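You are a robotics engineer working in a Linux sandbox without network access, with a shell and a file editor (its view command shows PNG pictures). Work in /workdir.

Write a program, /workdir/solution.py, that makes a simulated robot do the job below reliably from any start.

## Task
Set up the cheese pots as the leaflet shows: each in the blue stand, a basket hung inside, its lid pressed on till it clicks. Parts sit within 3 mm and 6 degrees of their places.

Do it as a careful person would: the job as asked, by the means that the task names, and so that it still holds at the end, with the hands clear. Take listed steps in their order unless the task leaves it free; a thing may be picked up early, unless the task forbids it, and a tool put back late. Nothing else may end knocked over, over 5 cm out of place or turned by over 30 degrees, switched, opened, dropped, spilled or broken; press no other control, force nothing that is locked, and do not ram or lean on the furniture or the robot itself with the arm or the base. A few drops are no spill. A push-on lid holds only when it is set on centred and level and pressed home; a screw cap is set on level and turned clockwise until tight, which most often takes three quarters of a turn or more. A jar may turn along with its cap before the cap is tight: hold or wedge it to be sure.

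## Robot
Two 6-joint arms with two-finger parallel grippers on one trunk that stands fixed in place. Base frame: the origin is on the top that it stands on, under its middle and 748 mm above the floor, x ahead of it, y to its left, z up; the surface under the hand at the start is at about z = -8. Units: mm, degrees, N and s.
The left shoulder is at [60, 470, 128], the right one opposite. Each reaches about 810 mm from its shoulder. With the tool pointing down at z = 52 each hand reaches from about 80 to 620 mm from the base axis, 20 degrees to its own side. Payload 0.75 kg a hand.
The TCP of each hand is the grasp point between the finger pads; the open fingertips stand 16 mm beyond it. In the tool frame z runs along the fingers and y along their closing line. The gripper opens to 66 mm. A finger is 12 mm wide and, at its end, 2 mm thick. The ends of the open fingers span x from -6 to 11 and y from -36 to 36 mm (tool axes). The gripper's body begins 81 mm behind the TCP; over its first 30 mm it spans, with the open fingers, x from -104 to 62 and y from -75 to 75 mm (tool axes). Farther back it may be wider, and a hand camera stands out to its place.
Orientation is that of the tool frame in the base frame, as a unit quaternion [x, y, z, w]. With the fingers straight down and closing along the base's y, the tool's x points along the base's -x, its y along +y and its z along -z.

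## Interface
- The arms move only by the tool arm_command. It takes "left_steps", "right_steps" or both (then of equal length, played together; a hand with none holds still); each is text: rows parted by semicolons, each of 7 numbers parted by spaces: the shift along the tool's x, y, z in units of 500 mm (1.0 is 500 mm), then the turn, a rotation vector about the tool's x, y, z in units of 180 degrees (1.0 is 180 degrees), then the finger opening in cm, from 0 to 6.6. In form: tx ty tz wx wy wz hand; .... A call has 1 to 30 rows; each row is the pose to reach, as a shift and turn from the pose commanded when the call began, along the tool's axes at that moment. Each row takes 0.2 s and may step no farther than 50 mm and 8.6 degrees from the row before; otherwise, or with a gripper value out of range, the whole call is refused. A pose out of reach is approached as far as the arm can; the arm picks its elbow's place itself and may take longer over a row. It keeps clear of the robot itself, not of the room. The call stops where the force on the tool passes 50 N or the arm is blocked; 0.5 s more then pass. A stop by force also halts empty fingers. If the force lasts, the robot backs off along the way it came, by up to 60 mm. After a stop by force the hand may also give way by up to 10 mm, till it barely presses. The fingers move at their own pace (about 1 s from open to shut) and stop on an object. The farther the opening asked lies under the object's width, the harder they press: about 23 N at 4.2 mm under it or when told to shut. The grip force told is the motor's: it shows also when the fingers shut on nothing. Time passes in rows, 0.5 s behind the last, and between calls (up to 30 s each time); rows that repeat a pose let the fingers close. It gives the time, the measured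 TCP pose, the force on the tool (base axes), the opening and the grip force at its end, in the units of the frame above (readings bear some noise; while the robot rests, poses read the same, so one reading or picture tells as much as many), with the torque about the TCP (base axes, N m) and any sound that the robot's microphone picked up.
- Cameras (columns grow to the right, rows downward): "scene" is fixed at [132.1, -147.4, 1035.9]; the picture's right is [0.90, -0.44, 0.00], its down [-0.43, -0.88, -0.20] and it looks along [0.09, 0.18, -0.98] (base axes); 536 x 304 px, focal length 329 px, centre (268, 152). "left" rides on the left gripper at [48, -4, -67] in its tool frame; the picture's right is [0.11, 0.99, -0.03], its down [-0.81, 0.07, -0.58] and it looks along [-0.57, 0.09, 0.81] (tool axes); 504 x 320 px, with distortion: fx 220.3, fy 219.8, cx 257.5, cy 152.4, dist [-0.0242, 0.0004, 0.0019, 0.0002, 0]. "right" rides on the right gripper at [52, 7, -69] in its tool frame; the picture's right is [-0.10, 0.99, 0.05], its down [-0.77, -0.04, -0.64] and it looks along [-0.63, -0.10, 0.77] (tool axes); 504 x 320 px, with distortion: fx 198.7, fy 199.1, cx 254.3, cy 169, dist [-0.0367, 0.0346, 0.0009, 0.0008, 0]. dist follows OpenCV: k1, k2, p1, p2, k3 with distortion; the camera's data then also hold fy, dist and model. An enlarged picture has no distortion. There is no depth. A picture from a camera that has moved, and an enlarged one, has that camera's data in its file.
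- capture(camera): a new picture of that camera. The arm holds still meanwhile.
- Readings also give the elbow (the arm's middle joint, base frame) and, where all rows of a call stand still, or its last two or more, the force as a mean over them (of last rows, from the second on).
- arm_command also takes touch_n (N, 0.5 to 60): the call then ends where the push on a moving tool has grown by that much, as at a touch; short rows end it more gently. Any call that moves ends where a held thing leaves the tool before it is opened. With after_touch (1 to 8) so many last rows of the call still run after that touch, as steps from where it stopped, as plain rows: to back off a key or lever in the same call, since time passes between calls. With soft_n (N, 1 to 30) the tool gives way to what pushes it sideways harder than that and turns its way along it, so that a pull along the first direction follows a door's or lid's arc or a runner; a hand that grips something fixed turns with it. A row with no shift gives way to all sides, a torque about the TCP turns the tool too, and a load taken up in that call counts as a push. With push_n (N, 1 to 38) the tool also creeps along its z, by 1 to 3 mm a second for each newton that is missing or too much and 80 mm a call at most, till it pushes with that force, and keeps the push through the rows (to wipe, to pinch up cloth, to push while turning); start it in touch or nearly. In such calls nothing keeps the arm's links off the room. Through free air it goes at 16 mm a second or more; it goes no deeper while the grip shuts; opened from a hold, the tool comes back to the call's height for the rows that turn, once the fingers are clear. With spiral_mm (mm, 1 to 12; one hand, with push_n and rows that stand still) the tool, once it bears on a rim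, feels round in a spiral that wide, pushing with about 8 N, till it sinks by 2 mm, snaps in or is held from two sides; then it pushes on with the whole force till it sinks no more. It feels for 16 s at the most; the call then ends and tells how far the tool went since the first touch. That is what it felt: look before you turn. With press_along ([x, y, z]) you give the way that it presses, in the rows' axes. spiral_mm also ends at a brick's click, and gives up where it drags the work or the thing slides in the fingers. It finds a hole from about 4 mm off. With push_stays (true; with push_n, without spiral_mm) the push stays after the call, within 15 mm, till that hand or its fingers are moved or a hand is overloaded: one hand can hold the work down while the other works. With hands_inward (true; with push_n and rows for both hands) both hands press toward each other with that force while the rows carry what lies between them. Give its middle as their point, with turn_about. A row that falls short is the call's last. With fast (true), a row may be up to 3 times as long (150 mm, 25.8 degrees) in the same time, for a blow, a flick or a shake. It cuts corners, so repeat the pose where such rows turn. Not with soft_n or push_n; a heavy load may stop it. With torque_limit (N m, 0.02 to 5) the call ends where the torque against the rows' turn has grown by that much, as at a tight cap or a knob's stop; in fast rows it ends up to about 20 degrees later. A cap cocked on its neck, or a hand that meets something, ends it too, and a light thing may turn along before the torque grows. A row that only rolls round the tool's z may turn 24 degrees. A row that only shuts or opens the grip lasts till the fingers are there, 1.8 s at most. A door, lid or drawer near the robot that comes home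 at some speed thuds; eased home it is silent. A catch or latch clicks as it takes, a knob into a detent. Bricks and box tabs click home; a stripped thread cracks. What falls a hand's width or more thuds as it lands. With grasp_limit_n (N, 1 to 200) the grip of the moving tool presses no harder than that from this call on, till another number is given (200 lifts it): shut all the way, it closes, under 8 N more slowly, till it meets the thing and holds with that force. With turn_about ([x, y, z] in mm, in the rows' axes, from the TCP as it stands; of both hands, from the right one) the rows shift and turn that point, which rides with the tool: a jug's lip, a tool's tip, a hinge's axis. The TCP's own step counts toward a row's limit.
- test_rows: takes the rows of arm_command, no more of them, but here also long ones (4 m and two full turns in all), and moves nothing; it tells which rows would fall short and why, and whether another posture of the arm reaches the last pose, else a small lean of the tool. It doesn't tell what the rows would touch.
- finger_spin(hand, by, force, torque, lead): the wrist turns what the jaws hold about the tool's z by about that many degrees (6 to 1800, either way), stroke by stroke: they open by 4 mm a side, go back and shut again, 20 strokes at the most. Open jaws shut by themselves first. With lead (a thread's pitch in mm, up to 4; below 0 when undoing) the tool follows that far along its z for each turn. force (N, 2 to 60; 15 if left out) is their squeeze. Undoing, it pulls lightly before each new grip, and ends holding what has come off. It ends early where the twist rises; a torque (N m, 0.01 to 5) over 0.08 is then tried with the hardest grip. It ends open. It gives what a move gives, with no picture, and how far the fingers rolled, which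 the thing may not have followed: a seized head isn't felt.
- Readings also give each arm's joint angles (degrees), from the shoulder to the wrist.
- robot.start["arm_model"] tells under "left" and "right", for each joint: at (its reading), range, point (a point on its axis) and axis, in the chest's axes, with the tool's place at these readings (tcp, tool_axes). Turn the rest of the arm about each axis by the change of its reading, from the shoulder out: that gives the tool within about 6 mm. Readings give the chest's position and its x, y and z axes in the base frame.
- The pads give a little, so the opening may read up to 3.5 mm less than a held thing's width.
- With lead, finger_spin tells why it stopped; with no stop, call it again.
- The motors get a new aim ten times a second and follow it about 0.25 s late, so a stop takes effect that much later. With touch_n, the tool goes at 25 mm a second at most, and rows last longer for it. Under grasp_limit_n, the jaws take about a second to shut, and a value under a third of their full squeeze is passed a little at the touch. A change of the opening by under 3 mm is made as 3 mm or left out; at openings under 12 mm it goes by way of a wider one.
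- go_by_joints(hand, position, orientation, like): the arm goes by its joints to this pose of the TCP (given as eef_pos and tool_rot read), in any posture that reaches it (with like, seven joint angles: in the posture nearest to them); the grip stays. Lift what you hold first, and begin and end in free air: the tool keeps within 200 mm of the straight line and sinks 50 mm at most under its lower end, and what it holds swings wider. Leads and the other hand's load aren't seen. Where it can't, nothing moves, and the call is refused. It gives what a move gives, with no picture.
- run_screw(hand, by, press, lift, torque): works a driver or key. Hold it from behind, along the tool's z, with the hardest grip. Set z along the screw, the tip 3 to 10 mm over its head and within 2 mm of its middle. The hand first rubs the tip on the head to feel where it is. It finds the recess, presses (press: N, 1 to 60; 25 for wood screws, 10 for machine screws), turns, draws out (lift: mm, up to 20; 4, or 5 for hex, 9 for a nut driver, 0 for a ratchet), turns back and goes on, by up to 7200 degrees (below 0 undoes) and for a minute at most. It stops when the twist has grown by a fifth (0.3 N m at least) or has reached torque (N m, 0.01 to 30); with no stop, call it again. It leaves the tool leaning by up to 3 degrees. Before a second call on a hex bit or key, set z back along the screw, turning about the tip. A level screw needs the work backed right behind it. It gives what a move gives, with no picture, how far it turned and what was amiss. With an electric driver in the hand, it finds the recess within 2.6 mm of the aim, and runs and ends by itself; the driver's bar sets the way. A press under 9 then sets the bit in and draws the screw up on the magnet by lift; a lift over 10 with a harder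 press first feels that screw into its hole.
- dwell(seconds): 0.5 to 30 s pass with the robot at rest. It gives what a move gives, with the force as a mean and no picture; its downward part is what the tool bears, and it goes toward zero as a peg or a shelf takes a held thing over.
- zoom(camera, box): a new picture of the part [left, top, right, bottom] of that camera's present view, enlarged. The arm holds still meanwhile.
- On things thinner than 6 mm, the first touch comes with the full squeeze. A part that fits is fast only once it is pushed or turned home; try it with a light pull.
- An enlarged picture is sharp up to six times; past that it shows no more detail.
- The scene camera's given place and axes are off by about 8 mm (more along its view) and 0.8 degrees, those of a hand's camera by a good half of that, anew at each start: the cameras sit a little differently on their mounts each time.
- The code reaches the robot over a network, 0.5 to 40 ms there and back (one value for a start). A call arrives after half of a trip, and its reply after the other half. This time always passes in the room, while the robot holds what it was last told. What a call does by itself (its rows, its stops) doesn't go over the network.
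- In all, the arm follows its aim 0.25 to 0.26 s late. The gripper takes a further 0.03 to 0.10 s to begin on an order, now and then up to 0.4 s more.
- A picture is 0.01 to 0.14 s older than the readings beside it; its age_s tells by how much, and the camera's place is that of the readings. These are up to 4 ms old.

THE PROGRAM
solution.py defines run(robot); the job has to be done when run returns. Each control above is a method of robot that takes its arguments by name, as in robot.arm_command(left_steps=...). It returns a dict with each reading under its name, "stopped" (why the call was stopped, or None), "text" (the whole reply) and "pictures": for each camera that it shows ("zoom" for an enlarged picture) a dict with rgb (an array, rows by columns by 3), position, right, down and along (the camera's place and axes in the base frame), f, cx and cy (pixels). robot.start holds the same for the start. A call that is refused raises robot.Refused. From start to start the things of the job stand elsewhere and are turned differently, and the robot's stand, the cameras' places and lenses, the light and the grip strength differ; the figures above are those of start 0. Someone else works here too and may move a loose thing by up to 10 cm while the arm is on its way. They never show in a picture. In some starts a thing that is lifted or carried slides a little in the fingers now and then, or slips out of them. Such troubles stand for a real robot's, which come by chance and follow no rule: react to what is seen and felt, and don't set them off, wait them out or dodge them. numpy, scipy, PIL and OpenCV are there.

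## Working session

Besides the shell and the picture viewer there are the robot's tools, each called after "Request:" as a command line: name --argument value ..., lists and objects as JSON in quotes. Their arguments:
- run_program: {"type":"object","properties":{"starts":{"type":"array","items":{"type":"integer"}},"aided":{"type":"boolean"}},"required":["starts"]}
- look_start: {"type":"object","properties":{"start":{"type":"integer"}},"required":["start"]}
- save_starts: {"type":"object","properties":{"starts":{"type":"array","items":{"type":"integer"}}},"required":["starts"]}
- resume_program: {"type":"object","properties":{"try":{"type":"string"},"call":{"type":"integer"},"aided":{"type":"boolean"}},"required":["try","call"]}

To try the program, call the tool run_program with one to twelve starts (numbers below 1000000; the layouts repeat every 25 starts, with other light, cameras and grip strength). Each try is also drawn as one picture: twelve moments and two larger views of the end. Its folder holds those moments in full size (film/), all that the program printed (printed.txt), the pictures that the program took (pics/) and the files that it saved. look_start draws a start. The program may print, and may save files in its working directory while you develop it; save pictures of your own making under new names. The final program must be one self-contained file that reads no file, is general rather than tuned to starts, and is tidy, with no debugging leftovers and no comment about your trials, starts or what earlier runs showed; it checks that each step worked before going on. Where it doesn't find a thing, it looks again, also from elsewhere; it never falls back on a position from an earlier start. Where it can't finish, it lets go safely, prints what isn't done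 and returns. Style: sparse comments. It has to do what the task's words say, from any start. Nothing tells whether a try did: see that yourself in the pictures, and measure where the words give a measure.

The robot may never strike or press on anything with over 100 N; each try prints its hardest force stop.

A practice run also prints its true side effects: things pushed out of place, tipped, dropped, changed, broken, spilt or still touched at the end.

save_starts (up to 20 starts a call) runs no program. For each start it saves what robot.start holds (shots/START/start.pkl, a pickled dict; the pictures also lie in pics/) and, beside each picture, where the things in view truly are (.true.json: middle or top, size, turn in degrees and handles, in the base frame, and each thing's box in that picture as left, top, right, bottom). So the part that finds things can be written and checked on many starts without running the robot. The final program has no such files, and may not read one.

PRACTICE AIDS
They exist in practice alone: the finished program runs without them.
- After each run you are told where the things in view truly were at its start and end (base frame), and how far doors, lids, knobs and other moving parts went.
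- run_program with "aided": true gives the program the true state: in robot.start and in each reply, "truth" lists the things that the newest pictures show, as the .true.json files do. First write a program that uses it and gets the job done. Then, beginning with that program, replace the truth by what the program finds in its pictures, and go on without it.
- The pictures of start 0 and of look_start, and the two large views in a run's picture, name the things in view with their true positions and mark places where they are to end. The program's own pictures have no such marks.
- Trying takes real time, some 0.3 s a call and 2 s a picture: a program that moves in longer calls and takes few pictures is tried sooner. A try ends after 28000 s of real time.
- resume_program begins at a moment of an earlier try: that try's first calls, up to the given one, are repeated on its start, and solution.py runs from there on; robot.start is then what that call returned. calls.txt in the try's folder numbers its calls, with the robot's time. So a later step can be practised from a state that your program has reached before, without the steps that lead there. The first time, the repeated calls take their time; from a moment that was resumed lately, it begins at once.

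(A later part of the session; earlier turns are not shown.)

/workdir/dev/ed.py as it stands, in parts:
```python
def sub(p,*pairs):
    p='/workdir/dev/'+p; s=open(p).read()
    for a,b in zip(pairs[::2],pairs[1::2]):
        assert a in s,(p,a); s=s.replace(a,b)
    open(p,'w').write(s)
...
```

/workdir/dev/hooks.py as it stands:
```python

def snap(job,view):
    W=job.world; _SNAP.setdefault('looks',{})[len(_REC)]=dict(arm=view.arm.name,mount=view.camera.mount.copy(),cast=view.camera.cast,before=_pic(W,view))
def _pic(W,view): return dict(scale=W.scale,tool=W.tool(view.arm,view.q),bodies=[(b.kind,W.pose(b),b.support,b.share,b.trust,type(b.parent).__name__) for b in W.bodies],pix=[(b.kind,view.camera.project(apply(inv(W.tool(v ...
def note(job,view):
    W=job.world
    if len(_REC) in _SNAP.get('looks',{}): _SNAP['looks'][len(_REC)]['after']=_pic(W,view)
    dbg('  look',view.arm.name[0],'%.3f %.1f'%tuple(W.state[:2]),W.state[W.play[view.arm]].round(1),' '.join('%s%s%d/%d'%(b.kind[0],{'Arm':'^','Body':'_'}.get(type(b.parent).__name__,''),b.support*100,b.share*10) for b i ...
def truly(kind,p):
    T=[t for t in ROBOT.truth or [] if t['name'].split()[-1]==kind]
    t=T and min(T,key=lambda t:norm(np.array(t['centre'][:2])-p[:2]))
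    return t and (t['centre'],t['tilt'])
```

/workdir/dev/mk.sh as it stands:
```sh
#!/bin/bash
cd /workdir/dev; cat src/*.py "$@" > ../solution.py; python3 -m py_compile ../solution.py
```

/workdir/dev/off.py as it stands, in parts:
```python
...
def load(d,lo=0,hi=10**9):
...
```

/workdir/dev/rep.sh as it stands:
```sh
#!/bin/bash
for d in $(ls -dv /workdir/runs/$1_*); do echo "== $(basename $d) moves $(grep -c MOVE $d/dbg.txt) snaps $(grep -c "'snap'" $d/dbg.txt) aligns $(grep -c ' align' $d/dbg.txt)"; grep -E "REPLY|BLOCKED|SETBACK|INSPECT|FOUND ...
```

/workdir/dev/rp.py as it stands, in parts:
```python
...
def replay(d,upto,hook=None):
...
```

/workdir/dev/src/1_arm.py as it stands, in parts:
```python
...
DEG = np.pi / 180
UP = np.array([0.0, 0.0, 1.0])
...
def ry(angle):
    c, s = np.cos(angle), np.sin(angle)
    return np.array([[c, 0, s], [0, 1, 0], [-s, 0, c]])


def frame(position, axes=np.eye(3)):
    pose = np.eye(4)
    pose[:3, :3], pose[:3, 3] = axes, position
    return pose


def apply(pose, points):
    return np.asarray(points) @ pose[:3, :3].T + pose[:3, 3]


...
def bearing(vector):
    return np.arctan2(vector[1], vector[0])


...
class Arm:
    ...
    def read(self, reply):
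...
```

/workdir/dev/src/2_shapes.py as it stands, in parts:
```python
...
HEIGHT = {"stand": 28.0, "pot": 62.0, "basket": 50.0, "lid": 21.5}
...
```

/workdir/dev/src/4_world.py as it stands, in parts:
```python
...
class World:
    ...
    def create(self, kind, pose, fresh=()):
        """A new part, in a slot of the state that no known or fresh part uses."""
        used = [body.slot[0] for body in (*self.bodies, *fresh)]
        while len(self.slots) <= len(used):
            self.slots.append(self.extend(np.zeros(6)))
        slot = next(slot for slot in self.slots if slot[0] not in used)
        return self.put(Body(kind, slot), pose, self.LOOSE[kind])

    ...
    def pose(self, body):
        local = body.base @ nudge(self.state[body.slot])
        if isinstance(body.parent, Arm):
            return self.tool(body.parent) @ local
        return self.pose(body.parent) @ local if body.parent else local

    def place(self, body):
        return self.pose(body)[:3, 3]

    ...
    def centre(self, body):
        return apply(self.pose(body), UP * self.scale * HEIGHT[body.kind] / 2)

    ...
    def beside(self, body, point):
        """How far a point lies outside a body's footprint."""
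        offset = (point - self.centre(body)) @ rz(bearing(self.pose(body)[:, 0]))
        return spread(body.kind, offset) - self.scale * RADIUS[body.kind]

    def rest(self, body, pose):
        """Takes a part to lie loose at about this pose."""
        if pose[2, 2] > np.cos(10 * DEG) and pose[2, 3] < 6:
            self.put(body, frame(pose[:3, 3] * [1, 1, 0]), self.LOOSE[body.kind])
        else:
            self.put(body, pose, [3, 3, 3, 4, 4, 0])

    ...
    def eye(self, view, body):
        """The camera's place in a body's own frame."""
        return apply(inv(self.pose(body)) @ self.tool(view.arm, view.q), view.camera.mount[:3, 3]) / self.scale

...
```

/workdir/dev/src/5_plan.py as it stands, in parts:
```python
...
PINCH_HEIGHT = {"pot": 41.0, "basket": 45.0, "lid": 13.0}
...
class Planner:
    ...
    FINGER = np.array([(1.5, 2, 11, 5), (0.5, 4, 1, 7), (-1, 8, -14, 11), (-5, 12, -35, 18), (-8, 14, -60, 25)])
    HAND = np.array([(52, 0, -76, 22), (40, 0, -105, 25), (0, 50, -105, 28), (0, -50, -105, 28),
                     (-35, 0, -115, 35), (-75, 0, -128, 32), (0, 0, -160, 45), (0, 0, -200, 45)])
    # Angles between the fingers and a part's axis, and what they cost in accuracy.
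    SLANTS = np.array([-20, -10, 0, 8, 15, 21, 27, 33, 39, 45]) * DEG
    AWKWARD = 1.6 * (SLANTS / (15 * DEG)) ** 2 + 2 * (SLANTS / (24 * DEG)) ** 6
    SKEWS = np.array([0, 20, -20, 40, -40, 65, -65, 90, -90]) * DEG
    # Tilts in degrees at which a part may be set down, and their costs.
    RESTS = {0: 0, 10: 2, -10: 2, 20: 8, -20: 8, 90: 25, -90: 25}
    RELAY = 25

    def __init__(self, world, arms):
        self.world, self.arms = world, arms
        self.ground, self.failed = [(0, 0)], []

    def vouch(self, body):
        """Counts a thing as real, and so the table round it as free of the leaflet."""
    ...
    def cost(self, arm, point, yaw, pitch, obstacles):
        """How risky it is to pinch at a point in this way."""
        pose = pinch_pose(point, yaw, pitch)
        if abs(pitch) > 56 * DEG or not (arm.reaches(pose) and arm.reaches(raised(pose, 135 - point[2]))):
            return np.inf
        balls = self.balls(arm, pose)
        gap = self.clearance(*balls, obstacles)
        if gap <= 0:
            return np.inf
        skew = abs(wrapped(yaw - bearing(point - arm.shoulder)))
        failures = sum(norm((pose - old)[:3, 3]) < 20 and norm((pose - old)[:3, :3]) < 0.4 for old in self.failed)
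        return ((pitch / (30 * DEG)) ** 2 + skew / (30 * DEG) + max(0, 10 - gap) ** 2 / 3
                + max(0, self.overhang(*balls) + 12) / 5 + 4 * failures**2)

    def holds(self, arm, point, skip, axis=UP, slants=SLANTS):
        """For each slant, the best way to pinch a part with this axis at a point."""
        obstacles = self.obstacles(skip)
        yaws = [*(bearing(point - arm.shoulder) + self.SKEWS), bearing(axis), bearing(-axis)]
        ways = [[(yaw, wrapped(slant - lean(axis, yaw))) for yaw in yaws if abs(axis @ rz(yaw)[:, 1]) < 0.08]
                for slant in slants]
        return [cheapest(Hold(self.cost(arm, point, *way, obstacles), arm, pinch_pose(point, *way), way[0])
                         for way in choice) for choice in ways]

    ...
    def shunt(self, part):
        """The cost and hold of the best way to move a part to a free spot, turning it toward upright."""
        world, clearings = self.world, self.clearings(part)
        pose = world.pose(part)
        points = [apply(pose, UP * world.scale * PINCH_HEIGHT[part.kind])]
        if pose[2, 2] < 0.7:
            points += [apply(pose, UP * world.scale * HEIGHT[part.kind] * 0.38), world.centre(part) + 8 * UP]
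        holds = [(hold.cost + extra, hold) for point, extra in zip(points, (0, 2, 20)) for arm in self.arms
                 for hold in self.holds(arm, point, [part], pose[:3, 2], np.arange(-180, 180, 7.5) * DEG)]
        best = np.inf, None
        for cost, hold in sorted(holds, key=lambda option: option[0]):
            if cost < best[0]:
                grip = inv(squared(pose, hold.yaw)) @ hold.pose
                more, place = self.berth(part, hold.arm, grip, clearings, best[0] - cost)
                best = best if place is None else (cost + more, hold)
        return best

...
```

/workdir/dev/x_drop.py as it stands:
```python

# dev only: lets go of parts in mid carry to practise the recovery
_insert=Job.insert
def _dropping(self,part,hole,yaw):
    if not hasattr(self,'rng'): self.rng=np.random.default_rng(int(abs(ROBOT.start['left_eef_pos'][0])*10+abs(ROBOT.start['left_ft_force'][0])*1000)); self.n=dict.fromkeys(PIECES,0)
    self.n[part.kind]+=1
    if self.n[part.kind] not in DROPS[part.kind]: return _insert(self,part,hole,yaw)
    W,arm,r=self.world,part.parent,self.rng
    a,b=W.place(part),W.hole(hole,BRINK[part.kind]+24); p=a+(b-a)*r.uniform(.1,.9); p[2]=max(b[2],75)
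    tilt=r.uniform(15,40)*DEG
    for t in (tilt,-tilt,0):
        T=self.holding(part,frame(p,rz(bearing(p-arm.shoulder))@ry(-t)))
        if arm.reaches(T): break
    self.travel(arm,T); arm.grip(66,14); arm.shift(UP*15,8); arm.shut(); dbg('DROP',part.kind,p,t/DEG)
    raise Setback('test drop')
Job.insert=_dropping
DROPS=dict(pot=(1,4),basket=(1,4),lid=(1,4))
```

Request:
run_program --starts '[16,20,0,6,7,9,10,11]' --aided true

```text
start 16: the program ran to its end; ended at 688 s after 360 calls; force stops 0; side effects: none; picture: runs/023_start16/film.png
truly, at the start (base frame, mm): blue stoneware stand middle [210.0, -67.0, 9.0], turned -100.0 degrees; brown cheese pot middle [327.0, 207.0, 26.0], turned 164.0 degrees; white draining basket middle [196.0, -289.0, 20.0], turned -79.0 degrees; brown cheese pot middle [35.0, 158.0, 26.0], turned -85.0 degrees; white draining basket middle [211.0, -426.0, 20.0], turned -16.0 degrees; brown cheese pot middle [236.0, 174.0, 26.0], turned -98.0 degrees; white draining basket middle [10.0, -114.0, 20.0], turned 98.0 degrees; brown cheese pot middle [166.0, 126.0, 26.0], turned -130.0 degrees; white draining basket middle [26.0, -298.0, 20.0], turned 60.0 degrees; green lid middle [398.0, 15.0, 5.0], turned 97.0 degrees; green lid middle [400.0, -78.0, 5.0], turned 1.0 degrees; green lid middle [301.0, -275.0, 5.0], turned 79.0 degrees; green lid middle [332.0, -408.0, 5.0], turned 14.0 degrees; cheese pot leaflet middle [588.0, -83.0, 118.0], turned -94.0 degrees; draining rack middle [522.0, -516.0, 5.0], turned -100.0 degrees
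truly, at the end (base frame, mm): blue stoneware stand middle [210.0, -67.0, 9.0], turned -100.0 degrees; brown cheese pot middle [261.0, -31.0, 36.0], turned 141.0 degrees; brown cheese pot middle [174.0, -16.0, 36.0], turned -66.0 degrees; brown cheese pot middle [159.0, -103.0, 36.0], turned -111.0 degrees; brown cheese pot middle [246.0, -119.0, 36.0], turned -133.0 degrees; green lid middle [159.0, -103.0, 71.0], turned 50.0 degrees; green lid middle [261.0, -31.0, 71.0], turned 36.0 degrees; green lid middle [246.0, -119.0, 71.0], turned 101.0 degrees; green lid middle [174.0, -16.0, 71.0], turned 77.0 degrees; draining rack middle [522.0, -516.0, 5.0], turned -100.0 degrees; white whey tray middle [532.0, 371.0, 5.0], turned -85.0 degrees
Setback: the pot is not where it was
Done: all pots are set up.

start 20: the program ran to its end; ended at 697 s after 360 calls; force stops 0; side effects: none; picture: runs/023_start20/film.png
truly, at the start (base frame, mm): blue stoneware stand middle [100.0, -171.0, 6.0], turned -103.0 degrees; brown cheese pot middle [240.0, -198.0, 23.0], turned 51.0 degrees; white draining basket middle [136.0, 107.0, 17.0], turned 87.0 degrees; brown cheese pot middle [104.0, 283.0, 23.0], turned -122.0 degrees; white draining basket middle [-104.0, -219.0, 17.0], turned 35.0 degrees; brown cheese pot middle [234.0, -294.0, 23.0], turned 56.0 degrees; white draining basket middle [115.0, -319.0, 17.0], turned -176.0 degrees; brown cheese pot middle [218.0, 217.0, 23.0], turned 134.0 degrees; white draining basket middle [-17.0, 115.0, 17.0], turned -101.0 degrees; green lid middle [240.0, 44.0, 3.0], turned -175.0 degrees; green lid middle [275.0, 153.0, 3.0], turned -87.0 degrees; green lid middle [203.0, -383.0, 3.0],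 turned -3.0 degrees; green lid middle [245.0, -470.0, 3.0], turned -15.0 degrees; draining rack middle [362.0, -581.0, 3.0], turned -125.0 degrees; white whey tray middle [474.0, 336.0, 4.0], turned -95.0 degrees; cheese pot leaflet middle [448.0, -129.0, 133.0], turned -94.0 degrees
truly, at the end (base frame, mm): blue stoneware stand middle [101.0, -171.0, 6.0], turned -104.0 degrees; brown cheese pot middle [48.0, -202.0, 33.0], turned 90.0 degrees; brown cheese pot middle [69.0, -118.0, 33.0], turned -175.0 degrees; brown cheese pot middle [132.0, -223.0, 33.0], turned 65.0 degrees; brown cheese pot middle [153.0, -140.0, 33.0], turned 112.0 degrees; green lid middle [48.0, -202.0, 66.0], turned -153.0 degrees; green lid middle [69.0, -118.0, 66.0], turned -161.0 degrees; green lid middle [132.0, -223.0, 66.0], turned 72.0 degrees; green lid middle [153.0, -140.0, 66.0], turned 61.0 degrees; draining rack middle [362.0, -581.0, 3.0], turned -125.0 degrees; white whey tray middle [474.0, 336.0, 4.0], turned -95.0 degrees; cheese pot leaflet middle [448.0, -129.0, 133.0], turned -94.0 degrees
Setback: the lid is not where it was
Done: all pots are set up.

start 0: the program ran to its end; ended at 647 s after 343 calls; force stops 0; side effects: none; picture: runs/023_start0/film.png
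truly, at the start (base frame, mm): blue stoneware stand middle [300.0, 3.0, 5.0], turned -85.0 degrees; brown cheese pot middle [477.0, 78.0, 22.0], turned -50.0 degrees; white draining basket middle [480.0, 10.0, 16.0], turned -44.0 degrees; brown cheese pot middle [183.0, -162.0, 22.0], turned -21.0 degrees; white draining basket middle [330.0, 276.0, 16.0], turned 0.0 degrees; brown cheese pot middle [300.0, 172.0, 22.0], turned 24.0 degrees; white draining basket middle [167.0, 238.0, 16.0], turned -125.0 degrees; brown cheese pot middle [285.0, -334.0, 22.0], turned -157.0 degrees; white draining basket middle [255.0, -156.0, 16.0], turned 170.0 degrees; green lid middle [479.0, 205.0, 2.0], turned 131.0 degrees; green lid middle [254.0, 267.0, 2.0], turned -89.0 degrees; green lid middle [486.0, -81.0, 2.0], turned -66.0 degrees; green lid middle [468.0, -262.0, 2.0], turned -111.0 degrees; cheese pot leaflet middle [658.0, 41.0, 134.0], turned -86.0 degrees
truly, at the end (base frame, mm): blue stoneware stand middle [300.0, 3.0, 5.0], turned -85.0 degrees; brown cheese pot middle [253.0, 42.0, 32.0], turned -73.0 degrees; brown cheese pot middle [346.0, -36.0, 32.0], turned -31.0 degrees; brown cheese pot middle [338.0, 50.0, 32.0], turned 7.0 degrees; brown cheese pot middle [260.0, -44.0, 32.0], turned -126.0 degrees; green lid middle [338.0, 50.0, 65.0], turned 108.0 degrees; green lid middle [260.0, -44.0, 65.0], turned -112.0 degrees; green lid middle [346.0, -36.0, 65.0], turned -52.0 degrees; green lid middle [253.0, 42.0, 65.0], turned -69.0 degrees; white whey tray middle [604.0, 519.0, 3.0], turned -86.0 degrees; draining rack middle [650.0, -424.0, 2.0], turned -87.0 degrees
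Setback: the pot is not where it was
Done: all pots are set up.

start 6: the program ran to its end; ended at 567 s after 298 calls; force stops 0; side effects: none; picture: runs/023_start6/film.png
truly, at the start (base frame, mm): blue stoneware stand middle [298.0, -46.0, 8.0], turned -89.0 degrees; brown cheese pot middle [461.0, 5.0, 26.0], turned -150.0 degrees; white draining basket middle [346.0, -308.0, 20.0], turned 22.0 degrees; brown cheese pot middle [215.0, -241.0, 26.0], turned -64.0 degrees; white draining basket middle [106.0, -203.0, 20.0], turned 60.0 degrees; brown cheese pot middle [303.0, 154.0, 26.0], turned -114.0 degrees; white draining basket middle [166.0, 251.0, 20.0], turned 95.0 degrees; brown cheese pot middle [265.0, 394.0, 26.0], turned -120.0 degrees; white draining basket middle [441.0, -272.0, 20.0], turned 86.0 degrees; green lid middle [407.0, 197.0, 5.0], turned -51.0 degrees; green lid middle [464.0, 321.0, 5.0], turned -149.0 degrees; green lid middle [533.0, -309.0, 5.0], turned 156.0 degrees; green lid middle [466.0, -166.0, 5.0], turned -73.0 degrees; cheese pot leaflet middle [647.0, -37.0, 135.0], turned -94.0 degrees
truly, at the end (base frame, mm): blue stoneware stand middle [299.0, -45.0, 8.0], turned -89.0 degrees; brown cheese pot middle [252.0, -93.0, 37.0], turned -172.0 degrees; brown cheese pot middle [347.0, -91.0, 37.0], turned -62.0 degrees; brown cheese pot middle [346.0, 2.0, 37.0], turned -120.0 degrees; brown cheese pot middle [251.0, 1.0, 37.0], turned -166.0 degrees; green lid middle [346.0, 2.0, 74.0], turned -71.0 degrees; green lid middle [251.0, 1.0, 74.0], turned 163.0 degrees; green lid middle [347.0, -91.0, 74.0], turned -170.0 degrees; green lid middle [252.0, -93.0, 74.0], turned -47.0 degrees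; draining rack middle [597.0, -514.0, 4.0], turned -94.0 degrees; white whey tray middle [660.0, 420.0, 4.0], turned -95.0 degrees
Setback: the basket is not where it was
Done: all pots are set up.

start 7: the program ran to its end; ended at 633 s after 340 calls; force stops 0; side effects: none; picture: runs/023_start7/film.png
truly, at the start (base frame, mm): blue stoneware stand middle [272.0, 66.0, 6.0], turned 92.0 degrees; brown cheese pot middle [243.0, 260.0, 22.0], turned 58.0 degrees; white draining basket middle [470.0, 170.0, 17.0], turned 41.0 degrees; brown cheese pot middle [301.0, -349.0, 22.0], turned 27.0 degrees; white draining basket middle [426.0, 70.0, 17.0], turned -79.0 degrees; brown cheese pot middle [290.0, -149.0, 22.0], turned -95.0 degrees; white draining basket middle [311.0, 237.0, 17.0], turned -55.0 degrees; brown cheese pot middle [430.0, -266.0, 22.0], turned -162.0 degrees; white draining basket middle [406.0, -72.0, 17.0], turned -68.0 degrees; green lid middle [373.0, 330.0, 3.0], turned 48.0 degrees; green lid middle [536.0, 303.0, 3.0], turned 95.0 degrees; green lid middle [421.0, -162.0, 3.0], turned 73.0 degrees; green lid middle [320.0, -235.0, 3.0], turned -58.0 degrees; cheese pot leaflet middle [647.0, -4.0, 115.0], turned -77.0 degrees; white whey tray middle [580.0, 527.0, 4.0], turned -84.0 degrees
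truly, at the end (base frame, mm): blue stoneware stand middle [272.0, 67.0, 6.0], turned 91.0 degrees; brown cheese pot middle [315.0, 111.0, 32.0], turned 50.0 degrees; brown cheese pot middle [228.0, 109.0, 32.0], turned 79.0 degrees; brown cheese pot middle [231.0, 23.0, 32.0], turned -79.0 degrees; brown cheese pot middle [317.0, 24.0, 32.0], turned -129.0 degrees; green lid middle [228.0, 109.0, 65.0], turned 10.0 degrees; green lid middle [315.0, 111.0, 65.0], turned 62.0 degrees; green lid middle [317.0, 24.0, 65.0], turned 96.0 degrees; green lid middle [231.0, 23.0, 65.0], turned -30.0 degrees; white whey tray middle [580.0, 527.0, 4.0], turned -84.0 degrees
Done: all pots are set up.

start 9: the program ran to its end; ended at 724 s after 374 calls; force stops 0; side effects: none; picture: runs/023_start9/film.png
truly, at the start (base frame, mm): 
truly, at the end (base frame, mm): 
Setback: the pot is not where it was
Setback: the lid is not where it was
Done: all pots are set up.

start 10: the program ran to its end; ended at 673 s after 361 calls; force stops 0; side effects: none; picture: runs/023_start10/film.png
truly, at the start (base frame, mm): blue stoneware stand middle [288.0, -155.0, 13.0], turned -92.0 degrees; brown cheese pot middle [349.0, 37.0, 31.0], turned -34.0 degrees; white draining basket middle [418.0, -336.0, 24.0], turned -130.0 degrees; brown cheese pot middle [209.0, -436.0, 31.0], turned -147.0 degrees; white draining basket middle [354.0, 173.0, 24.0], turned 167.0 degrees; brown cheese pot middle [257.0, 76.0, 31.0], turned -113.0 degrees; white draining basket middle [455.0, -212.0, 24.0], turned 151.0 degrees; brown cheese pot middle [463.0, -79.0, 31.0], turned 148.0 degrees; white draining basket middle [497.0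, -364.0, 24.0], turned -85.0 degrees; green lid middle [441.0, 79.0, 10.0], turned -89.0 degrees; green lid middle [517.0, 144.0, 10.0], turned -97.0 degrees; green lid middle [360.0, -451.0, 10.0], turned -171.0 degrees; green lid middle [344.0, -346.0, 10.0], turned 66.0 degrees; white whey tray middle [590.0, 354.0, 8.0], turned -88.0 degrees; draining rack middle [606.0, -597.0, 9.0], turned -91.0 degrees
truly, at the end (base frame, mm): blue stoneware stand middle [288.0, -154.0, 13.0], turned -92.0 degrees; brown cheese pot middle [332.0, -202.0, 41.0], turned -47.0 degrees; brown cheese pot middle [244.0, -108.0, 41.0], turned -101.0 degrees; brown cheese pot middle [241.0, -199.0, 41.0], turned -128.0 degrees; brown cheese pot middle [336.0, -111.0, 41.0], turned 155.0 degrees; green lid middle [336.0, -111.0, 77.0], turned -107.0 degrees; green lid middle [244.0, -108.0, 77.0], turned -134.0 degrees; green lid middle [241.0, -199.0, 77.0], turned -120.0 degrees; green lid middle [332.0, -202.0, 77.0], turned 54.0 degrees; white whey tray middle [590.0, 354.0, 8.0], turned -88.0 degrees; draining rack middle [606.0, -597.0, 9.0], turned -91.0 degrees
Setback: the lid is not where it was
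Done: all pots are set up.

start 11: the program ran to its end; ended at 688 s after 368 calls; force stops 0; side effects: none; picture: runs/023_start11/film.png
truly, at the start (base frame, mm): blue stoneware stand middle [275.0, -74.0, 4.0], turned -92.0 degrees; brown cheese pot middle [333.0, -314.0, 20.0], turned 119.0 degrees; white draining basket middle [234.0, -226.0, 15.0], turned -88.0 degrees; brown cheese pot middle [47.0, 131.0, 20.0], turned 15.0 degrees; white draining basket middle [167.0, 204.0, 15.0], turned 97.0 degrees; brown cheese pot middle [432.0, 172.0, 20.0], turned 2.0 degrees; white draining basket middle [252.0, 146.0, 15.0], turned 16.0 degrees; brown cheese pot middle [224.0, -372.0, 20.0], turned -95.0 degrees; white draining basket middle [351.0, -224.0, 15.0], turned 50.0 degrees; green lid middle [423.0, -5.0, 1.0], turned -147.0 degrees; green lid middle [362.0, 323.0, 1.0], turned 29.0 degrees; green lid middle [118.0, -249.0, 1.0], turned -27.0 degrees; green lid middle [412.0, -119.0, 1.0], turned 97.0 degrees; cheese pot leaflet middle [603.0, -67.0, 127.0], turned -90.0 degrees
truly, at the end (base frame, mm): blue stoneware stand middle [276.0, -74.0, 4.0], turned -92.0 degrees; brown cheese pot middle [233.0, -114.0, 30.0], turned 150.0 degrees; brown cheese pot middle [236.0, -32.0, 30.0], turned 31.0 degrees; brown cheese pot middle [317.0, -34.0, 30.0], turned -23.0 degrees; brown cheese pot middle [315.0, -117.0, 30.0], turned -74.0 degrees; green lid middle [317.0, -34.0, 61.0], turned -178.0 degrees; green lid middle [236.0, -32.0, 61.0], turned -15.0 degrees; green lid middle [315.0, -117.0, 61.0], turned -47.0 degrees; green lid middle [233.0, -114.0, 61.0], turned 119.0 degrees; draining rack middle [561.0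, -533.0, 2.0], turned -83.0 degrees; white whey tray middle [583.0, 413.0, 2.0], turned -90.0 degrees
Setback: stopped in row 5 (left hand): the held thing left the tool; the commanded pose is now the measured one
Done: all pots are set up.
```

```bash
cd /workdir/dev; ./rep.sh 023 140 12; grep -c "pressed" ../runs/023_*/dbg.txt
```

```text
== 023_start0 moves 13 snaps 4 aligns 34
[99] SETBACK the pot is not where it was
[102] INSPECT pot [389.56 200.97 29.95]
[108] FOUND pot [389.28 201.36 29.96] [0. 0. 1.] true ([387.0, 203.0, 22.0], 0)
== 023_start6 moves 13 snaps 4 aligns 34
[124] SETBACK the basket is not where it was
[125] INSPECT basket [ 76.65 198.48 26.62]
[131] FOUND basket [ 75.53 199.74 26.63] [0. 0. 1.] true ([81.0, 201.0, 20.0], 0)
== 023_start7 moves 12 snaps 4 aligns 34
[57] BLOCKED [ 1.93 0.25 -2.97] [-1.5 -2.2 7. ]
[125] INSPECT lid [371.71 327.53 10.29]
[131] FOUND lid [373.38 329.01 10.3 ] [0. 0. 1.] true ([373.0, 330.0, 3.0], 0)
== 023_start9 moves 14 snaps 4 aligns 37
[62] INSPECT lid [ 285.96 -368.6 10.95]
[68] FOUND lid [ 285.87 -370.52 10.96] [0. 0. 1.] true ([300.0, -367.0, 11.0], 0)
[74] SETBACK the pot is not where it was
[75] INSPECT pot [ 157.63 -377.94 31.6 ]
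[81] FOUND pot [ 154.76 -378.07 31.6 ] [0. 0. 1.] true ([170.0, -375.0, 32.0], 0)
[331] SETBACK the lid is not where it was
[332] INSPECT lid [385.03 171.93 11. ]
[338] FOUND lid [372.84 137.62 11. ] [0. 0. 1.] true ([409.0, 217.0, 11.0], 0)
== 023_start10 moves 13 snaps 4 aligns 37
[41] INSPECT pot [ 216.11 -430.16 31.79]
[47] FOUND pot [ 217.13 -430.32 31.8 ] [0. 0. 1.] true ([209.0, -436.0, 31.0], 0)
[249] SETBACK the lid is not where it was
[250] INSPECT lid [ 315.87 -296.06 11.1 ]
[256] FOUND lid [ 315.74 -296.08 11.11] [0. 0. 1.] true ([309.0, -301.0, 10.0], 0)
== 023_start11 moves 13 snaps 4 aligns 43
[90] SETBACK stopped in row 5 (left hand): the held thing left the tool; the commanded pose is now the measured one
[95] INSPECT pot [ 43.25 140.73 28.71]
[101] FOUND pot [ 43.49 140.8 28.72] [0. 0. 1.] true ([43.0, 140.0, 20.0], 0)
== 023_start16 moves 13 snaps 4 aligns 41
[43] SETBACK the pot is not where it was
[44] INSPECT pot [218.74 106.16 31.13]
[52] FOUND pot [247.3 98.68 31.16] [0. 0. 1.] true ([250.0, 99.0, 26.0], 0)
[93] BLOCKED [ 1.94 0.45 -2.7 ] [0.1 0.7 4.2]
== 023_start20 moves 13 snaps 4 aligns 36
[41] INSPECT lid [ 239.43 -469.77 10.5 ]
[47] FOUND lid [ 239.78 -469.29 10.5 ] [0. 0. 1.] true ([245.0, -470.0, 3.0], 0)
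[279] SETBACK the lid is not where it was
[280] INSPECT lid [ 230.71 -441.71 10.51]
[286] FOUND lid [ 230.11 -442.2 10.51] [0. 0. 1.] true ([235.0, -443.0, 3.0], 0)
../runs/023_start0/dbg.txt:4
../runs/023_start10/dbg.txt:4
../runs/023_start11/dbg.txt:4
../runs/023_start16/dbg.txt:4
../runs/023_start20/dbg.txt:4
../runs/023_start6/dbg.txt:0
../runs/023_start7/dbg.txt:4
../runs/023_start9/dbg.txt:4
```

View /workdir/runs/023_start9/film.png

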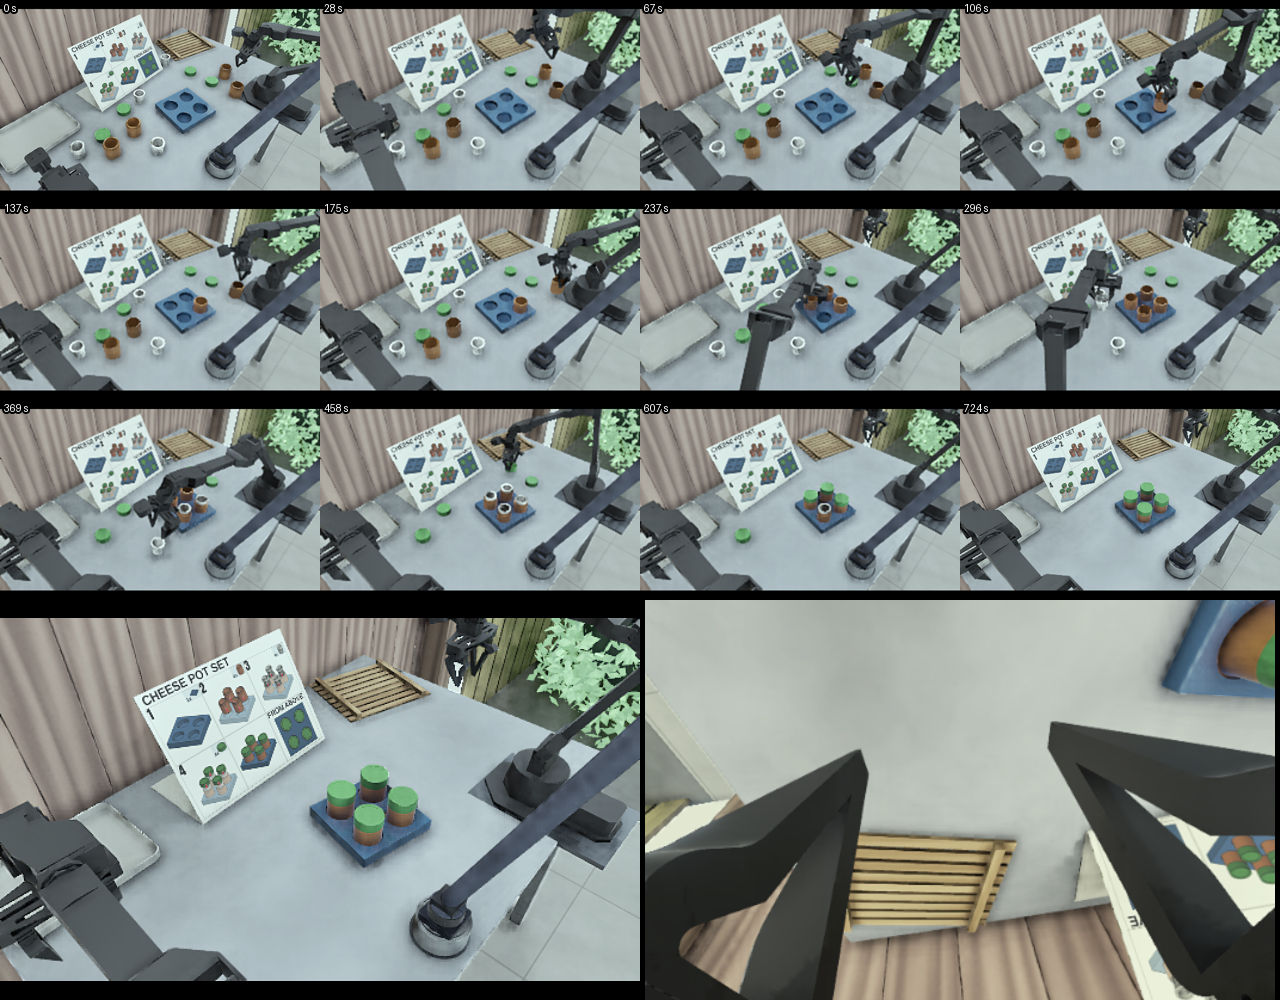

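```bash
cd /workdir/dev; sed -i 's/^DROPS=.*/DROPS=dict(pot=(2,),basket=(2,4),lid=(1,3,5))/' x_drop.py; ./mk.sh hooks.py x_drop.py rec.py
```

```text
(no output)
```

Request:
run_program --starts '[30,31,32,33]' --aided true

```text
start 30: the program ran to its end; ended at 960 s after 450 calls; force stops 0; side effects: none; picture: runs/024_start30/film.png
truly, at the start (base frame, mm): blue stoneware stand middle [253.0, -88.0, 10.0], turned -94.0 degrees; brown cheese pot middle [178.0, 91.0, 28.0], turned -17.0 degrees; white draining basket middle [147.0, 175.0, 22.0], turned 180.0 degrees; brown cheese pot middle [325.0, -489.0, 28.0], turned -74.0 degrees; white draining basket middle [395.0, -330.0, 22.0], turned 134.0 degrees; brown cheese pot middle [252.0, -322.0, 28.0], turned 29.0 degrees; white draining basket middle [474.0, -258.0, 22.0], turned 158.0 degrees; brown cheese pot middle [372.0, 306.0, 28.0], turned -41.0 degrees; white draining basket middle [290.0, 78.0, 22.0], turned 26.0 degrees; green lid middle [267.0, 206.0, 7.0], turned 24.0 degrees; green lid middle [454.0, 156.0, 7.0], turned -121.0 degrees; green lid middle [421.0, 58.0, 7.0], turned -176.0 degrees; green lid middle [448.0, -101.0, 7.0], turned 39.0 degrees; cheese pot leaflet middle [636.0, -14.0, 119.0], turned -83.0 degrees
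truly, at the end (base frame, mm): blue stoneware stand middle [253.0, -88.0, 10.0], turned -94.0 degrees; brown cheese pot middle [204.0, -131.0, 39.0], turned -29.0 degrees; white draining basket middle [305.0, -46.0, 56.0], turned -171.0 degrees; brown cheese pot middle [295.0, -138.0, 39.0], turned -14.0 degrees; white draining basket middle [204.0, -131.0, 56.0], turned 178.0 degrees; brown cheese pot middle [304.0, -46.0, 39.0], turned 97.0 degrees; white draining basket middle [296.0, -138.0, 56.0], turned -166.0 degrees; brown cheese pot middle [211.0, -39.0, 39.0], turned -87.0 degrees; white draining basket middle [211.0, -38.0, 56.0], turned -20.0 degrees; green lid middle [259.0, 213.0, 7.0], turned 26.0 degrees; green lid middle [454.0, 156.0, 7.0], turned -121.0 degrees; green lid middle [253.0, -91.0, 37.0], turned 108.0 degrees; green lid middle [448.0, -101.0, 7.0], turned 39.0 degrees; white whey tray middle [563.0, 431.0, 6.0], turned -83.0 degrees; draining rack middle [637.0, -513.0, 5.0], turned -90.0 degrees
Setback: test drop
Setback: stopped in row 22 (right hand): the held thing left the tool; the commanded pose is now the measured one
Setback: the pot is not where it was
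Setback: test drop
Setback: test drop
Setback: test drop
Setback: no way to take hold of the lid
Setback: no way to take hold of the lid
Setback: no way to take hold of the lid
Setback: no way to take hold of the lid
Setback: no way to take hold of the lid
Setback: no way to take hold of the lid
Setback: no way to take hold of the lid
Setback: no way to take hold of the lid
Setback: no way to take hold of the lid
Setback: no way to take hold of the lid
Not done: 4 lid(s) not in place, 4 lid(s) not heard to click

start 31: the program ran to its end; ended at 1282 s after 635 calls; force stops 0; side effects: none; picture: runs/024_start31/film.png
truly, at the start (base frame, mm): blue stoneware stand middle [298.0, -46.0, 8.0], turned -89.0 degrees; brown cheese pot middle [461.0, 5.0, 26.0], turned -150.0 degrees; white draining basket middle [346.0, -308.0, 20.0], turned 22.0 degrees; brown cheese pot middle [215.0, -241.0, 26.0], turned -64.0 degrees; white draining basket middle [106.0, -203.0, 20.0], turned 60.0 degrees; brown cheese pot middle [303.0, 154.0, 26.0], turned -114.0 degrees; white draining basket middle [166.0, 251.0, 20.0], turned 95.0 degrees; brown cheese pot middle [265.0, 394.0, 26.0], turned -120.0 degrees; white draining basket middle [441.0, -272.0, 20.0], turned 86.0 degrees; green lid middle [407.0, 197.0, 5.0], turned -51.0 degrees; green lid middle [464.0, 321.0, 5.0], turned -149.0 degrees; green lid middle [533.0, -309.0, 5.0], turned 156.0 degrees; green lid middle [466.0, -166.0, 5.0], turned -73.0 degrees; cheese pot leaflet middle [647.0, -37.0, 135.0], turned -94.0 degrees; white whey tray middle [660.0, 420.0, 4.0], turned -95.0 degrees
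truly, at the end (base frame, mm): blue stoneware stand middle [300.0, -44.0, 8.0], turned -89.0 degrees; brown cheese pot middle [253.0, -92.0, 37.0], turned -53.0 degrees; brown cheese pot middle [348.0, -92.0, 37.0], turned -66.0 degrees; brown cheese pot middle [347.0, 4.0, 37.0], turned -121.0 degrees; brown cheese pot middle [251.0, 2.0, 37.0], turned -165.0 degrees; green lid middle [347.0, 4.0, 74.0], turned -70.0 degrees; green lid middle [251.0, 2.0, 74.0], turned 165.0 degrees; green lid middle [348.0, -92.0, 74.0], turned 145.0 degrees; green lid middle [253.0, -92.0, 74.0], turned -45.0 degrees; draining rack middle [597.0, -514.0, 4.0], turned -94.0 degrees; white whey tray middle [660.0, 420.0, 4.0], turned -95.0 degrees
Setback: test drop
Setback: test drop
Setback: the basket is not where it was
Setback: test drop
Setback: test drop
Setback: test drop
Setback: test drop
Done: all pots are set up.

start 32: the program ran to its end; ended at 1278 s after 614 calls; force stops 0; side effects: none; picture: runs/024_start32/film.png
truly, at the start (base frame, mm): blue stoneware stand middle [272.0, 66.0, 6.0], turned 92.0 degrees; brown cheese pot middle [243.0, 260.0, 22.0], turned 58.0 degrees; white draining basket middle [470.0, 170.0, 17.0], turned 41.0 degrees; brown cheese pot middle [301.0, -349.0, 22.0], turned 27.0 degrees; white draining basket middle [426.0, 70.0, 17.0], turned -79.0 degrees; brown cheese pot middle [290.0, -149.0, 22.0], turned -95.0 degrees; white draining basket middle [311.0, 237.0, 17.0], turned -55.0 degrees; brown cheese pot middle [430.0, -266.0, 22.0], turned -162.0 degrees; white draining basket middle [406.0, -72.0, 17.0], turned -68.0 degrees; green lid middle [373.0, 330.0, 3.0], turned 48.0 degrees; green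 lid middle [536.0, 303.0, 3.0], turned 95.0 degrees; green lid middle [421.0, -162.0, 3.0], turned 73.0 degrees; green lid middle [320.0, -235.0, 3.0], turned -58.0 degrees; cheese pot leaflet middle [647.0, -4.0, 115.0], turned -77.0 degrees
truly, at the end (base frame, mm): blue stoneware stand middle [273.0, 66.0, 6.0], turned 92.0 degrees; brown cheese pot middle [314.0, 111.0, 32.0], turned 54.0 degrees; brown cheese pot middle [231.0, 21.0, 32.0], turned 94.0 degrees; brown cheese pot middle [317.0, 25.0, 32.0], turned -86.0 degrees; brown cheese pot middle [229.0, 108.0, 32.0], turned -122.0 degrees; green lid middle [229.0, 108.0, 65.0], turned 14.0 degrees; green lid middle [317.0, 25.0, 65.0], turned 52.0 degrees; green lid middle [314.0, 111.0, 65.0], turned 137.0 degrees; green lid middle [231.0, 21.0, 65.0], turned -24.0 degrees; white whey tray middle [580.0, 527.0, 4.0], turned -84.0 degrees
Setback: stopped in row 20 (right hand): the held thing left the tool; the commanded pose is now the measured one
Setback: the pot is not where it was
Setback: test drop
Setback: test drop
Setback: test drop
Setback: test drop
Setback: test drop
Done: all pots are set up.

start 33: the program ran to its end; ended at 1323 s after 635 calls; force stops 0; side effects: none; picture: runs/024_start33/film.png
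truly, at the start (base frame, mm): blue stoneware stand middle [223.0, 33.0, 11.0], turned -94.0 degrees; brown cheese pot middle [376.0, 40.0, 28.0], turned 70.0 degrees; white draining basket middle [154.0, 194.0, 22.0], turned -38.0 degrees; brown cheese pot middle [290.0, -248.0, 28.0], turned 20.0 degrees; white draining basket middle [59.0, -291.0, 22.0], turned 1.0 degrees; brown cheese pot middle [141.0, -179.0, 28.0], turned -115.0 degrees; white draining basket middle [393.0, -96.0, 22.0], turned 101.0 degrees; brown cheese pot middle [109.0, 283.0, 28.0], turned -47.0 degrees; white draining basket middle [205.0, 410.0, 22.0], turned -106.0 degrees; green lid middle [329.0, 169.0, 8.0], turned 83.0 degrees; green lid middle [297.0, 285.0, 8.0], turned 163.0 degrees; green lid middle [283.0, -122.0, 8.0], turned -85.0 degrees; green lid middle [202.0, -380.0, 8.0], turned 25.0 degrees; cheese pot leaflet middle [534.0, 22.0, 133.0], turned -90.0 degrees; draining rack middle [487.0, -468.0, 8.0], turned -84.0 degrees
truly, at the end (base frame, mm): blue stoneware stand middle [223.0, 33.0, 11.0], turned -94.0 degrees; brown cheese pot middle [270.0, 74.0, 39.0], turned 61.0 degrees; brown cheese pot middle [264.0, -15.0, 39.0], turned 86.0 degrees; brown cheese pot middle [176.0, -9.0, 39.0], turned -116.0 degrees; brown cheese pot middle [182.0, 81.0, 39.0], turned -45.0 degrees; green lid middle [182.0, 81.0, 73.0], turned -25.0 degrees; green lid middle [270.0, 74.0, 73.0], turned 139.0 degrees; green lid middle [176.0, -9.0, 73.0], turned -55.0 degrees; green lid middle [264.0, -15.0, 73.0], turned -4.0 degrees; white whey tray middle [460.0, 471.0, 7.0], turned -78.0 degrees; draining rack middle [487.0, -468.0, 8.0], turned -84.0 degrees
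Setback: test drop
Setback: the pot is not where it was
Setback: the pot is not where it was
Setback: test drop
Setback: test drop
Setback: test drop
Setback: test drop
Setback: test drop
Done: all pots are set up.
```

```bash
cd /workdir/dev; ./mk.sh hooks.py rec.py; for s in 30 31 32 33; do echo == $s; grep -E "REPLY|SETBACK|FOUND|END|DROP|INSPECT" ../runs/024_start$s/dbg.txt | grep -v -E "'heard': 'snap'}|test drop|thud'}|REPLY \{'stop" | tr -s ' ' | sed -E 's/([0-9]{2,})\.[0-9]*/\1/g' | cut -c1-110 | head -45; done
```

```text
== 30
[73] DROP pot [ 273 -217 75 ] 35
[78] INSPECT pot [ 262 -234 32]
[84] FOUND pot [ 263 -235 32] [0. 0. 1.] true ([265, -233, 28], 0)
[114] SETBACK stopped in row 22 (right hand): the held thing left the tool; the commanded pose is now the meas
[125] SETBACK the pot is not where it was
[132] INSPECT pot [285 -57 57 ]
[138] FOUND pot [301 -55 50] [ 0.25 0.86 -0.44] true ([301, -52, 45], 116)
[231] DROP basket [ 400 -215 100 ] 31
[235] INSPECT basket [ 403 -218 26]
[241] FOUND basket [ 403 -218 26] [0. 0. 1.] true ([405, -214, 22], 0)
[274] DROP basket [295 28 100] 15
[278] INSPECT basket [297 161 28]
[284] FOUND basket [299 160 23] [0.61 0.78 0.14] true ([296, 165, 19], 82)
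[284] INSPECT lid [263 208 11]
[290] FOUND lid [263 209 11] [0. 0. 1.] true ([260, 212, 7.0], 0)
[366] DROP lid [271 -74 111] 0.00
[371] INSPECT lid [259 -86 31]
[377] FOUND lid [252 -95 42] [ 0.02 -0. -1. ] true ([253, -91, 37], 180)
[377] SETBACK no way to take hold of the lid
[379] INSPECT lid [260 -83 26]
[385] FOUND lid [253 -95 42] [-0.02 0.03 -1. ] true ([253, -91, 37], 180)
[385] SETBACK no way to take hold of the lid
[387] INSPECT lid [257 -90 36]
[393] FOUND lid [252 -94 42] [ 0.02 0. -1. ] true ([253, -91, 37], 180)
[393] SETBACK no way to take hold of the lid
[395] INSPECT lid [258 -84 23]
[401] FOUND lid [252 -95 42] [ 0.02 0.01 -1. ] true ([253, -91, 37], 180)
[401] SETBACK no way to take hold of the lid
[403] INSPECT lid [254 -91 32]
[409] FOUND lid [252 -95 42 ] [ 0.09 0.03 -1. ] true ([253, -91, 37], 180)
[409] SETBACK no way to take hold of the lid
[411] INSPECT lid [257 -89 31]
[417] FOUND lid [253 -95 42] [ 0.01 0.01 -1. ] true ([253, -91, 37], 180)
[417] SETBACK no way to take hold of the lid
[419] INSPECT lid [273 -72 11]
[425] FOUND lid [252 -95 42] [ 0.02 0. -1. ] true ([253, -91, 37], 180)
[425] SETBACK no way to take hold of the lid
[427] INSPECT lid [273 -69 11]
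[433] FOUND lid [252 -95 42] [ 0.02 0.01 -1. ] true ([253, -91, 37], 180)
[433] SETBACK no way to take hold of the lid
[435] INSPECT lid [256 -91 38 ]
[441] FOUND lid [252 -95 42] [ 0.01 0.01 -1. ] true ([253, -91, 37], 180)
[441] SETBACK no way to take hold of the lid
[443] INSPECT lid [256 -84 27]
[449] FOUND lid [253 -94 41 ] [ 0.02 0. -1. ] true ([253, -91, 37], 180)
== 31
[74] DROP pot [394 -20 75 ] 16
[78] INSPECT pot [508 -24 31]
[84] FOUND pot [508 -24 30] [ 1. 0.08 -0.04] true ([509, -31, 24], 90)
[217] DROP basket [ 347 -153 102] 15
[221] INSPECT basket [ 363 -318 26]
[227] FOUND basket [ 364 -318 24] [-0. 0.01 -1. ] true ([360, -323, 20], 180)
[249] SETBACK the basket is not where it was
[252] INSPECT basket [ 75 -100 24]
[258] FOUND basket [ 75 -100 24] [0.67 0.73 0.11] true ([73, -98, 17], 82)
[309] DROP basket [ 293 -126 102] 35
[313] INSPECT basket [ 300 -242 28]
[319] FOUND basket [ 301 -242 24] [ 0.05 -0.99 0.14] true ([299, -246, 17], 82)
[390] DROP lid [ 325 -144 113] -38
[394] INSPECT lid [ 318 -233 14]
[400] FOUND lid [ 319 -234 11] [ 0.01 0.01 -1. ] true ([316, -238, 5.0], 180)
[484] DROP lid [282 -80 113] 31
[546] DROP lid [441 283 113 ] 22
[550] INSPECT lid [502 255 11]
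[556] FOUND lid [502 254 11] [0. 0. 1.] true ([508, 249, 5.0], 0)
[635] END []
== 32
[73] SETBACK stopped in row 20 (right hand): the held thing left the tool; the commanded pose is now the measu
[86] SETBACK the pot is not where it was
[87] INSPECT pot [ 350 -169 29]
[93] FOUND pot [ 350 -169 29] [0. 0. 1.] true ([346, -170, 22], 0)
[114] INSPECT pot [ 287 -144 29]
[120] FOUND pot [ 287 -143 29] [0. 0. 1.] true ([283, -143, 22], 0)
[127] INSPECT lid [ 307 -274 10]
[134] FOUND lid [ 307 -272 10] [0. 0. 1.] true ([302, -273, 3.0], 0)
[203] DROP basket [355 124 92] 36
[208] INSPECT basket [503 274 19]
[214] FOUND basket [505 272 22] [-0.63 0.76 0.15] true ([504, 273, 14], 82)
[214] INSPECT lid [542 305 10]
[220] FOUND lid [542 305 10] [0. 0. 1.] true ([541, 306, 3.0], 0)
[273] DROP basket [180 99 92] 26
[277] INSPECT basket [ 297 -252 21]
[284] INSPECT basket [99 28 19]
[290] FOUND basket [104 34 23] [-0.86 -0.5 0.14] true ([100, 37, 14], 82)
[379] DROP lid [ 406 -129 102] 27
[384] INSPECT lid [515 -74 2.46]
[390] FOUND lid [510 -78 8.51] [-0.03 -0.04 -1. ] true ([507, -80, 3.0], 180)
[472] DROP lid [501 274 102] 18
[477] INSPECT lid [535 250 10]
[483] FOUND lid [535 251 10] [0. 0. 1.] true ([534, 250, 3.0], 0)
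[532] DROP lid [365 278 102] 17
[537] INSPECT lid [410 251 10]
[543] FOUND lid [411 251 10] [0. 0. 1.] true ([410, 251, 3.0], 0)
[614] END []
== 33
[73] DROP pot [ 272 -110 75 ] 37
[78] INSPECT pot [ 261 -114 31]
[84] FOUND pot [ 261 -114 31] [0. 0. 1.] true ([263, -116, 28], 0)
[84] INSPECT lid [ 317 -141 10]
[90] FOUND lid [ 317 -140 10] [0. 0. 1.] true ([319, -143, 8.0], 0)
[92] SETBACK the pot is not where it was
[93] INSPECT pot [ 209 -146 31 ]
[99] FOUND pot [ 197 -153 31 ] [0. 0. 1.] true ([198, -155, 28], 0)
[144] SETBACK the pot is not where it was
[145] INSPECT pot [107 284 31]
[151] FOUND pot [107 285 31] [0. 0. 1.] true ([109, 283, 28], 0)
[199] DROP basket [187 172 96] 29
[203] INSPECT basket [192 161 25]
[209] FOUND basket [192 162 25] [0. 0. 1.] true ([193, 160, 22], 0)
[242] DROP basket [331 -70 96] 34
[246] INSPECT basket [359 -41 21]
[252] FOUND basket [359 -42 23] [0.63 0.76 0.12] true ([360, -44, 20], 82)
[331] DROP lid [178 -57 106] 33
[335] INSPECT lid [ 169 -150 10]
[341] FOUND lid [ 168 -152 11] [ 0. -0.02 -1. ] true ([168, -153, 8.0], 180)
[420] DROP lid [204 -55 106] 22
[424] INSPECT lid [ 250 -194 12]
[430] FOUND lid [ 250 -194 11] [ 0.01 0.02 -1. ] true ([252, -196, 8.0], 180)
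[519] DROP lid [319 154 106] 37
[524] INSPECT lid [324 -17 12]
[530] FOUND lid [326 -10 26] [-0.75 0.07 -0.65] true ([327, -11, 27], 132)
[635] END []
```

```bash
cd /workdir/dev; cp -r src src_v3; python3 - <<'E'
from ed import *
sub('src/5_plan.py','90: 25, -90: 25}','90: 25, -90: 25, 180: 60}',
'''        if gap <= 0:''','''        if gap < -2:''',
'''        yaws = [*(bearing(point - arm.shoulder) + self.SKEWS), bearing(axis), bearing(-axis)]
''','''        yaws = [*(bearing(point - arm.shoulder) + self.SKEWS), bearing(axis), bearing(-axis)]
        if self.world.beside(self.world.stand, point) < -60:
            yaws += [*(bearing(self.world.pose(self.world.stand)[:, 0]) + np.arange(4) * 90 * DEG)]
''','''        points = [apply(pose, UP * world.scale * PINCH_HEIGHT[part.kind])]
        if pose[2, 2] < 0.7:
            points += [apply(pose, UP * world.scale * HEIGHT[part.kind] * 0.38), world.centre(part) + 8 * UP]
        holds = [(hold.cost + extra, hold) for point, extra in zip(points, (0, 2, 20)) for arm in self.arms
''','''        points = [apply(pose, UP * world.scale * PINCH_HEIGHT[part.kind]), world.centre(part) + 8 * UP]
        if pose[2, 2] < 0.7:
            points.append(apply(pose, UP * world.scale * HEIGHT[part.kind] * 0.38))
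        holds = [(hold.cost + extra, hold) for point, extra in zip(points, (0, 20, 2)) for arm in self.arms
''')
E
cat > t10.py <<'E'
from rp import *
import weakref
exec(open('x_drop.py').read(),off.__dict__)
def hook(job): off.ROBOT=job.R; job.views=weakref.WeakValueDictionary()
j=replay(sys.argv[1],int(sys.argv[2]),hook)
for a in j.arms: a.robot=None
del j.R,j.views
pickle.dump(j,open('job.pkl','wb'))
E
OMP_NUM_THREADS=1 SRC=src_v3 python3 t10.py 024_start30 377 | tail -3; OMP_NUM_THREADS=1 python3 - <<'E'
from off import *
j=pickle.load(open('job.pkl','rb')); W=j.world
b=W.create('lid',np.eye(4))
for ax in (ry(np.pi),np.eye(3)):
    W.rest(b,frame([252,-95,42],ax)@frame(-UP*10.75*W.scale)); t0=time.time()
    c,h=j.planner.shunt(b); print(c,h and (h.arm.name,h.pose[:3,2:].T,h.yaw/DEG),time.time()-t0, W.place(W.stand))
E
```

```text
Setback: test drop
Setback: test drop
Setback: no way to take hold of the lid
95.95256473739215 ('right', array([[  0.  ,   0.  ,  -1.  ],
       [252.09, -94.  ,  55.71]]), np.float64(84.86121051108141)) 0.6793694496154785 [254.09 -91.15   0.  ]
34.36810764304372 ('right', array([[  0.  ,   0.  ,  -1.  ],
       [252.09, -94.  ,  55.36]]), np.float64(84.86121051108141)) 0.3041868209838867 [254.09 -91.15   0.  ]
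```

```bash
cd /workdir/dev; sed -i 's/^DROPS=.*/DROPS=dict(pot=(2,),basket=(2,4),lid=(1,))/' x_drop.py; ./mk.sh hooks.py x_drop.py rec.py
```

```text
(no output)
```

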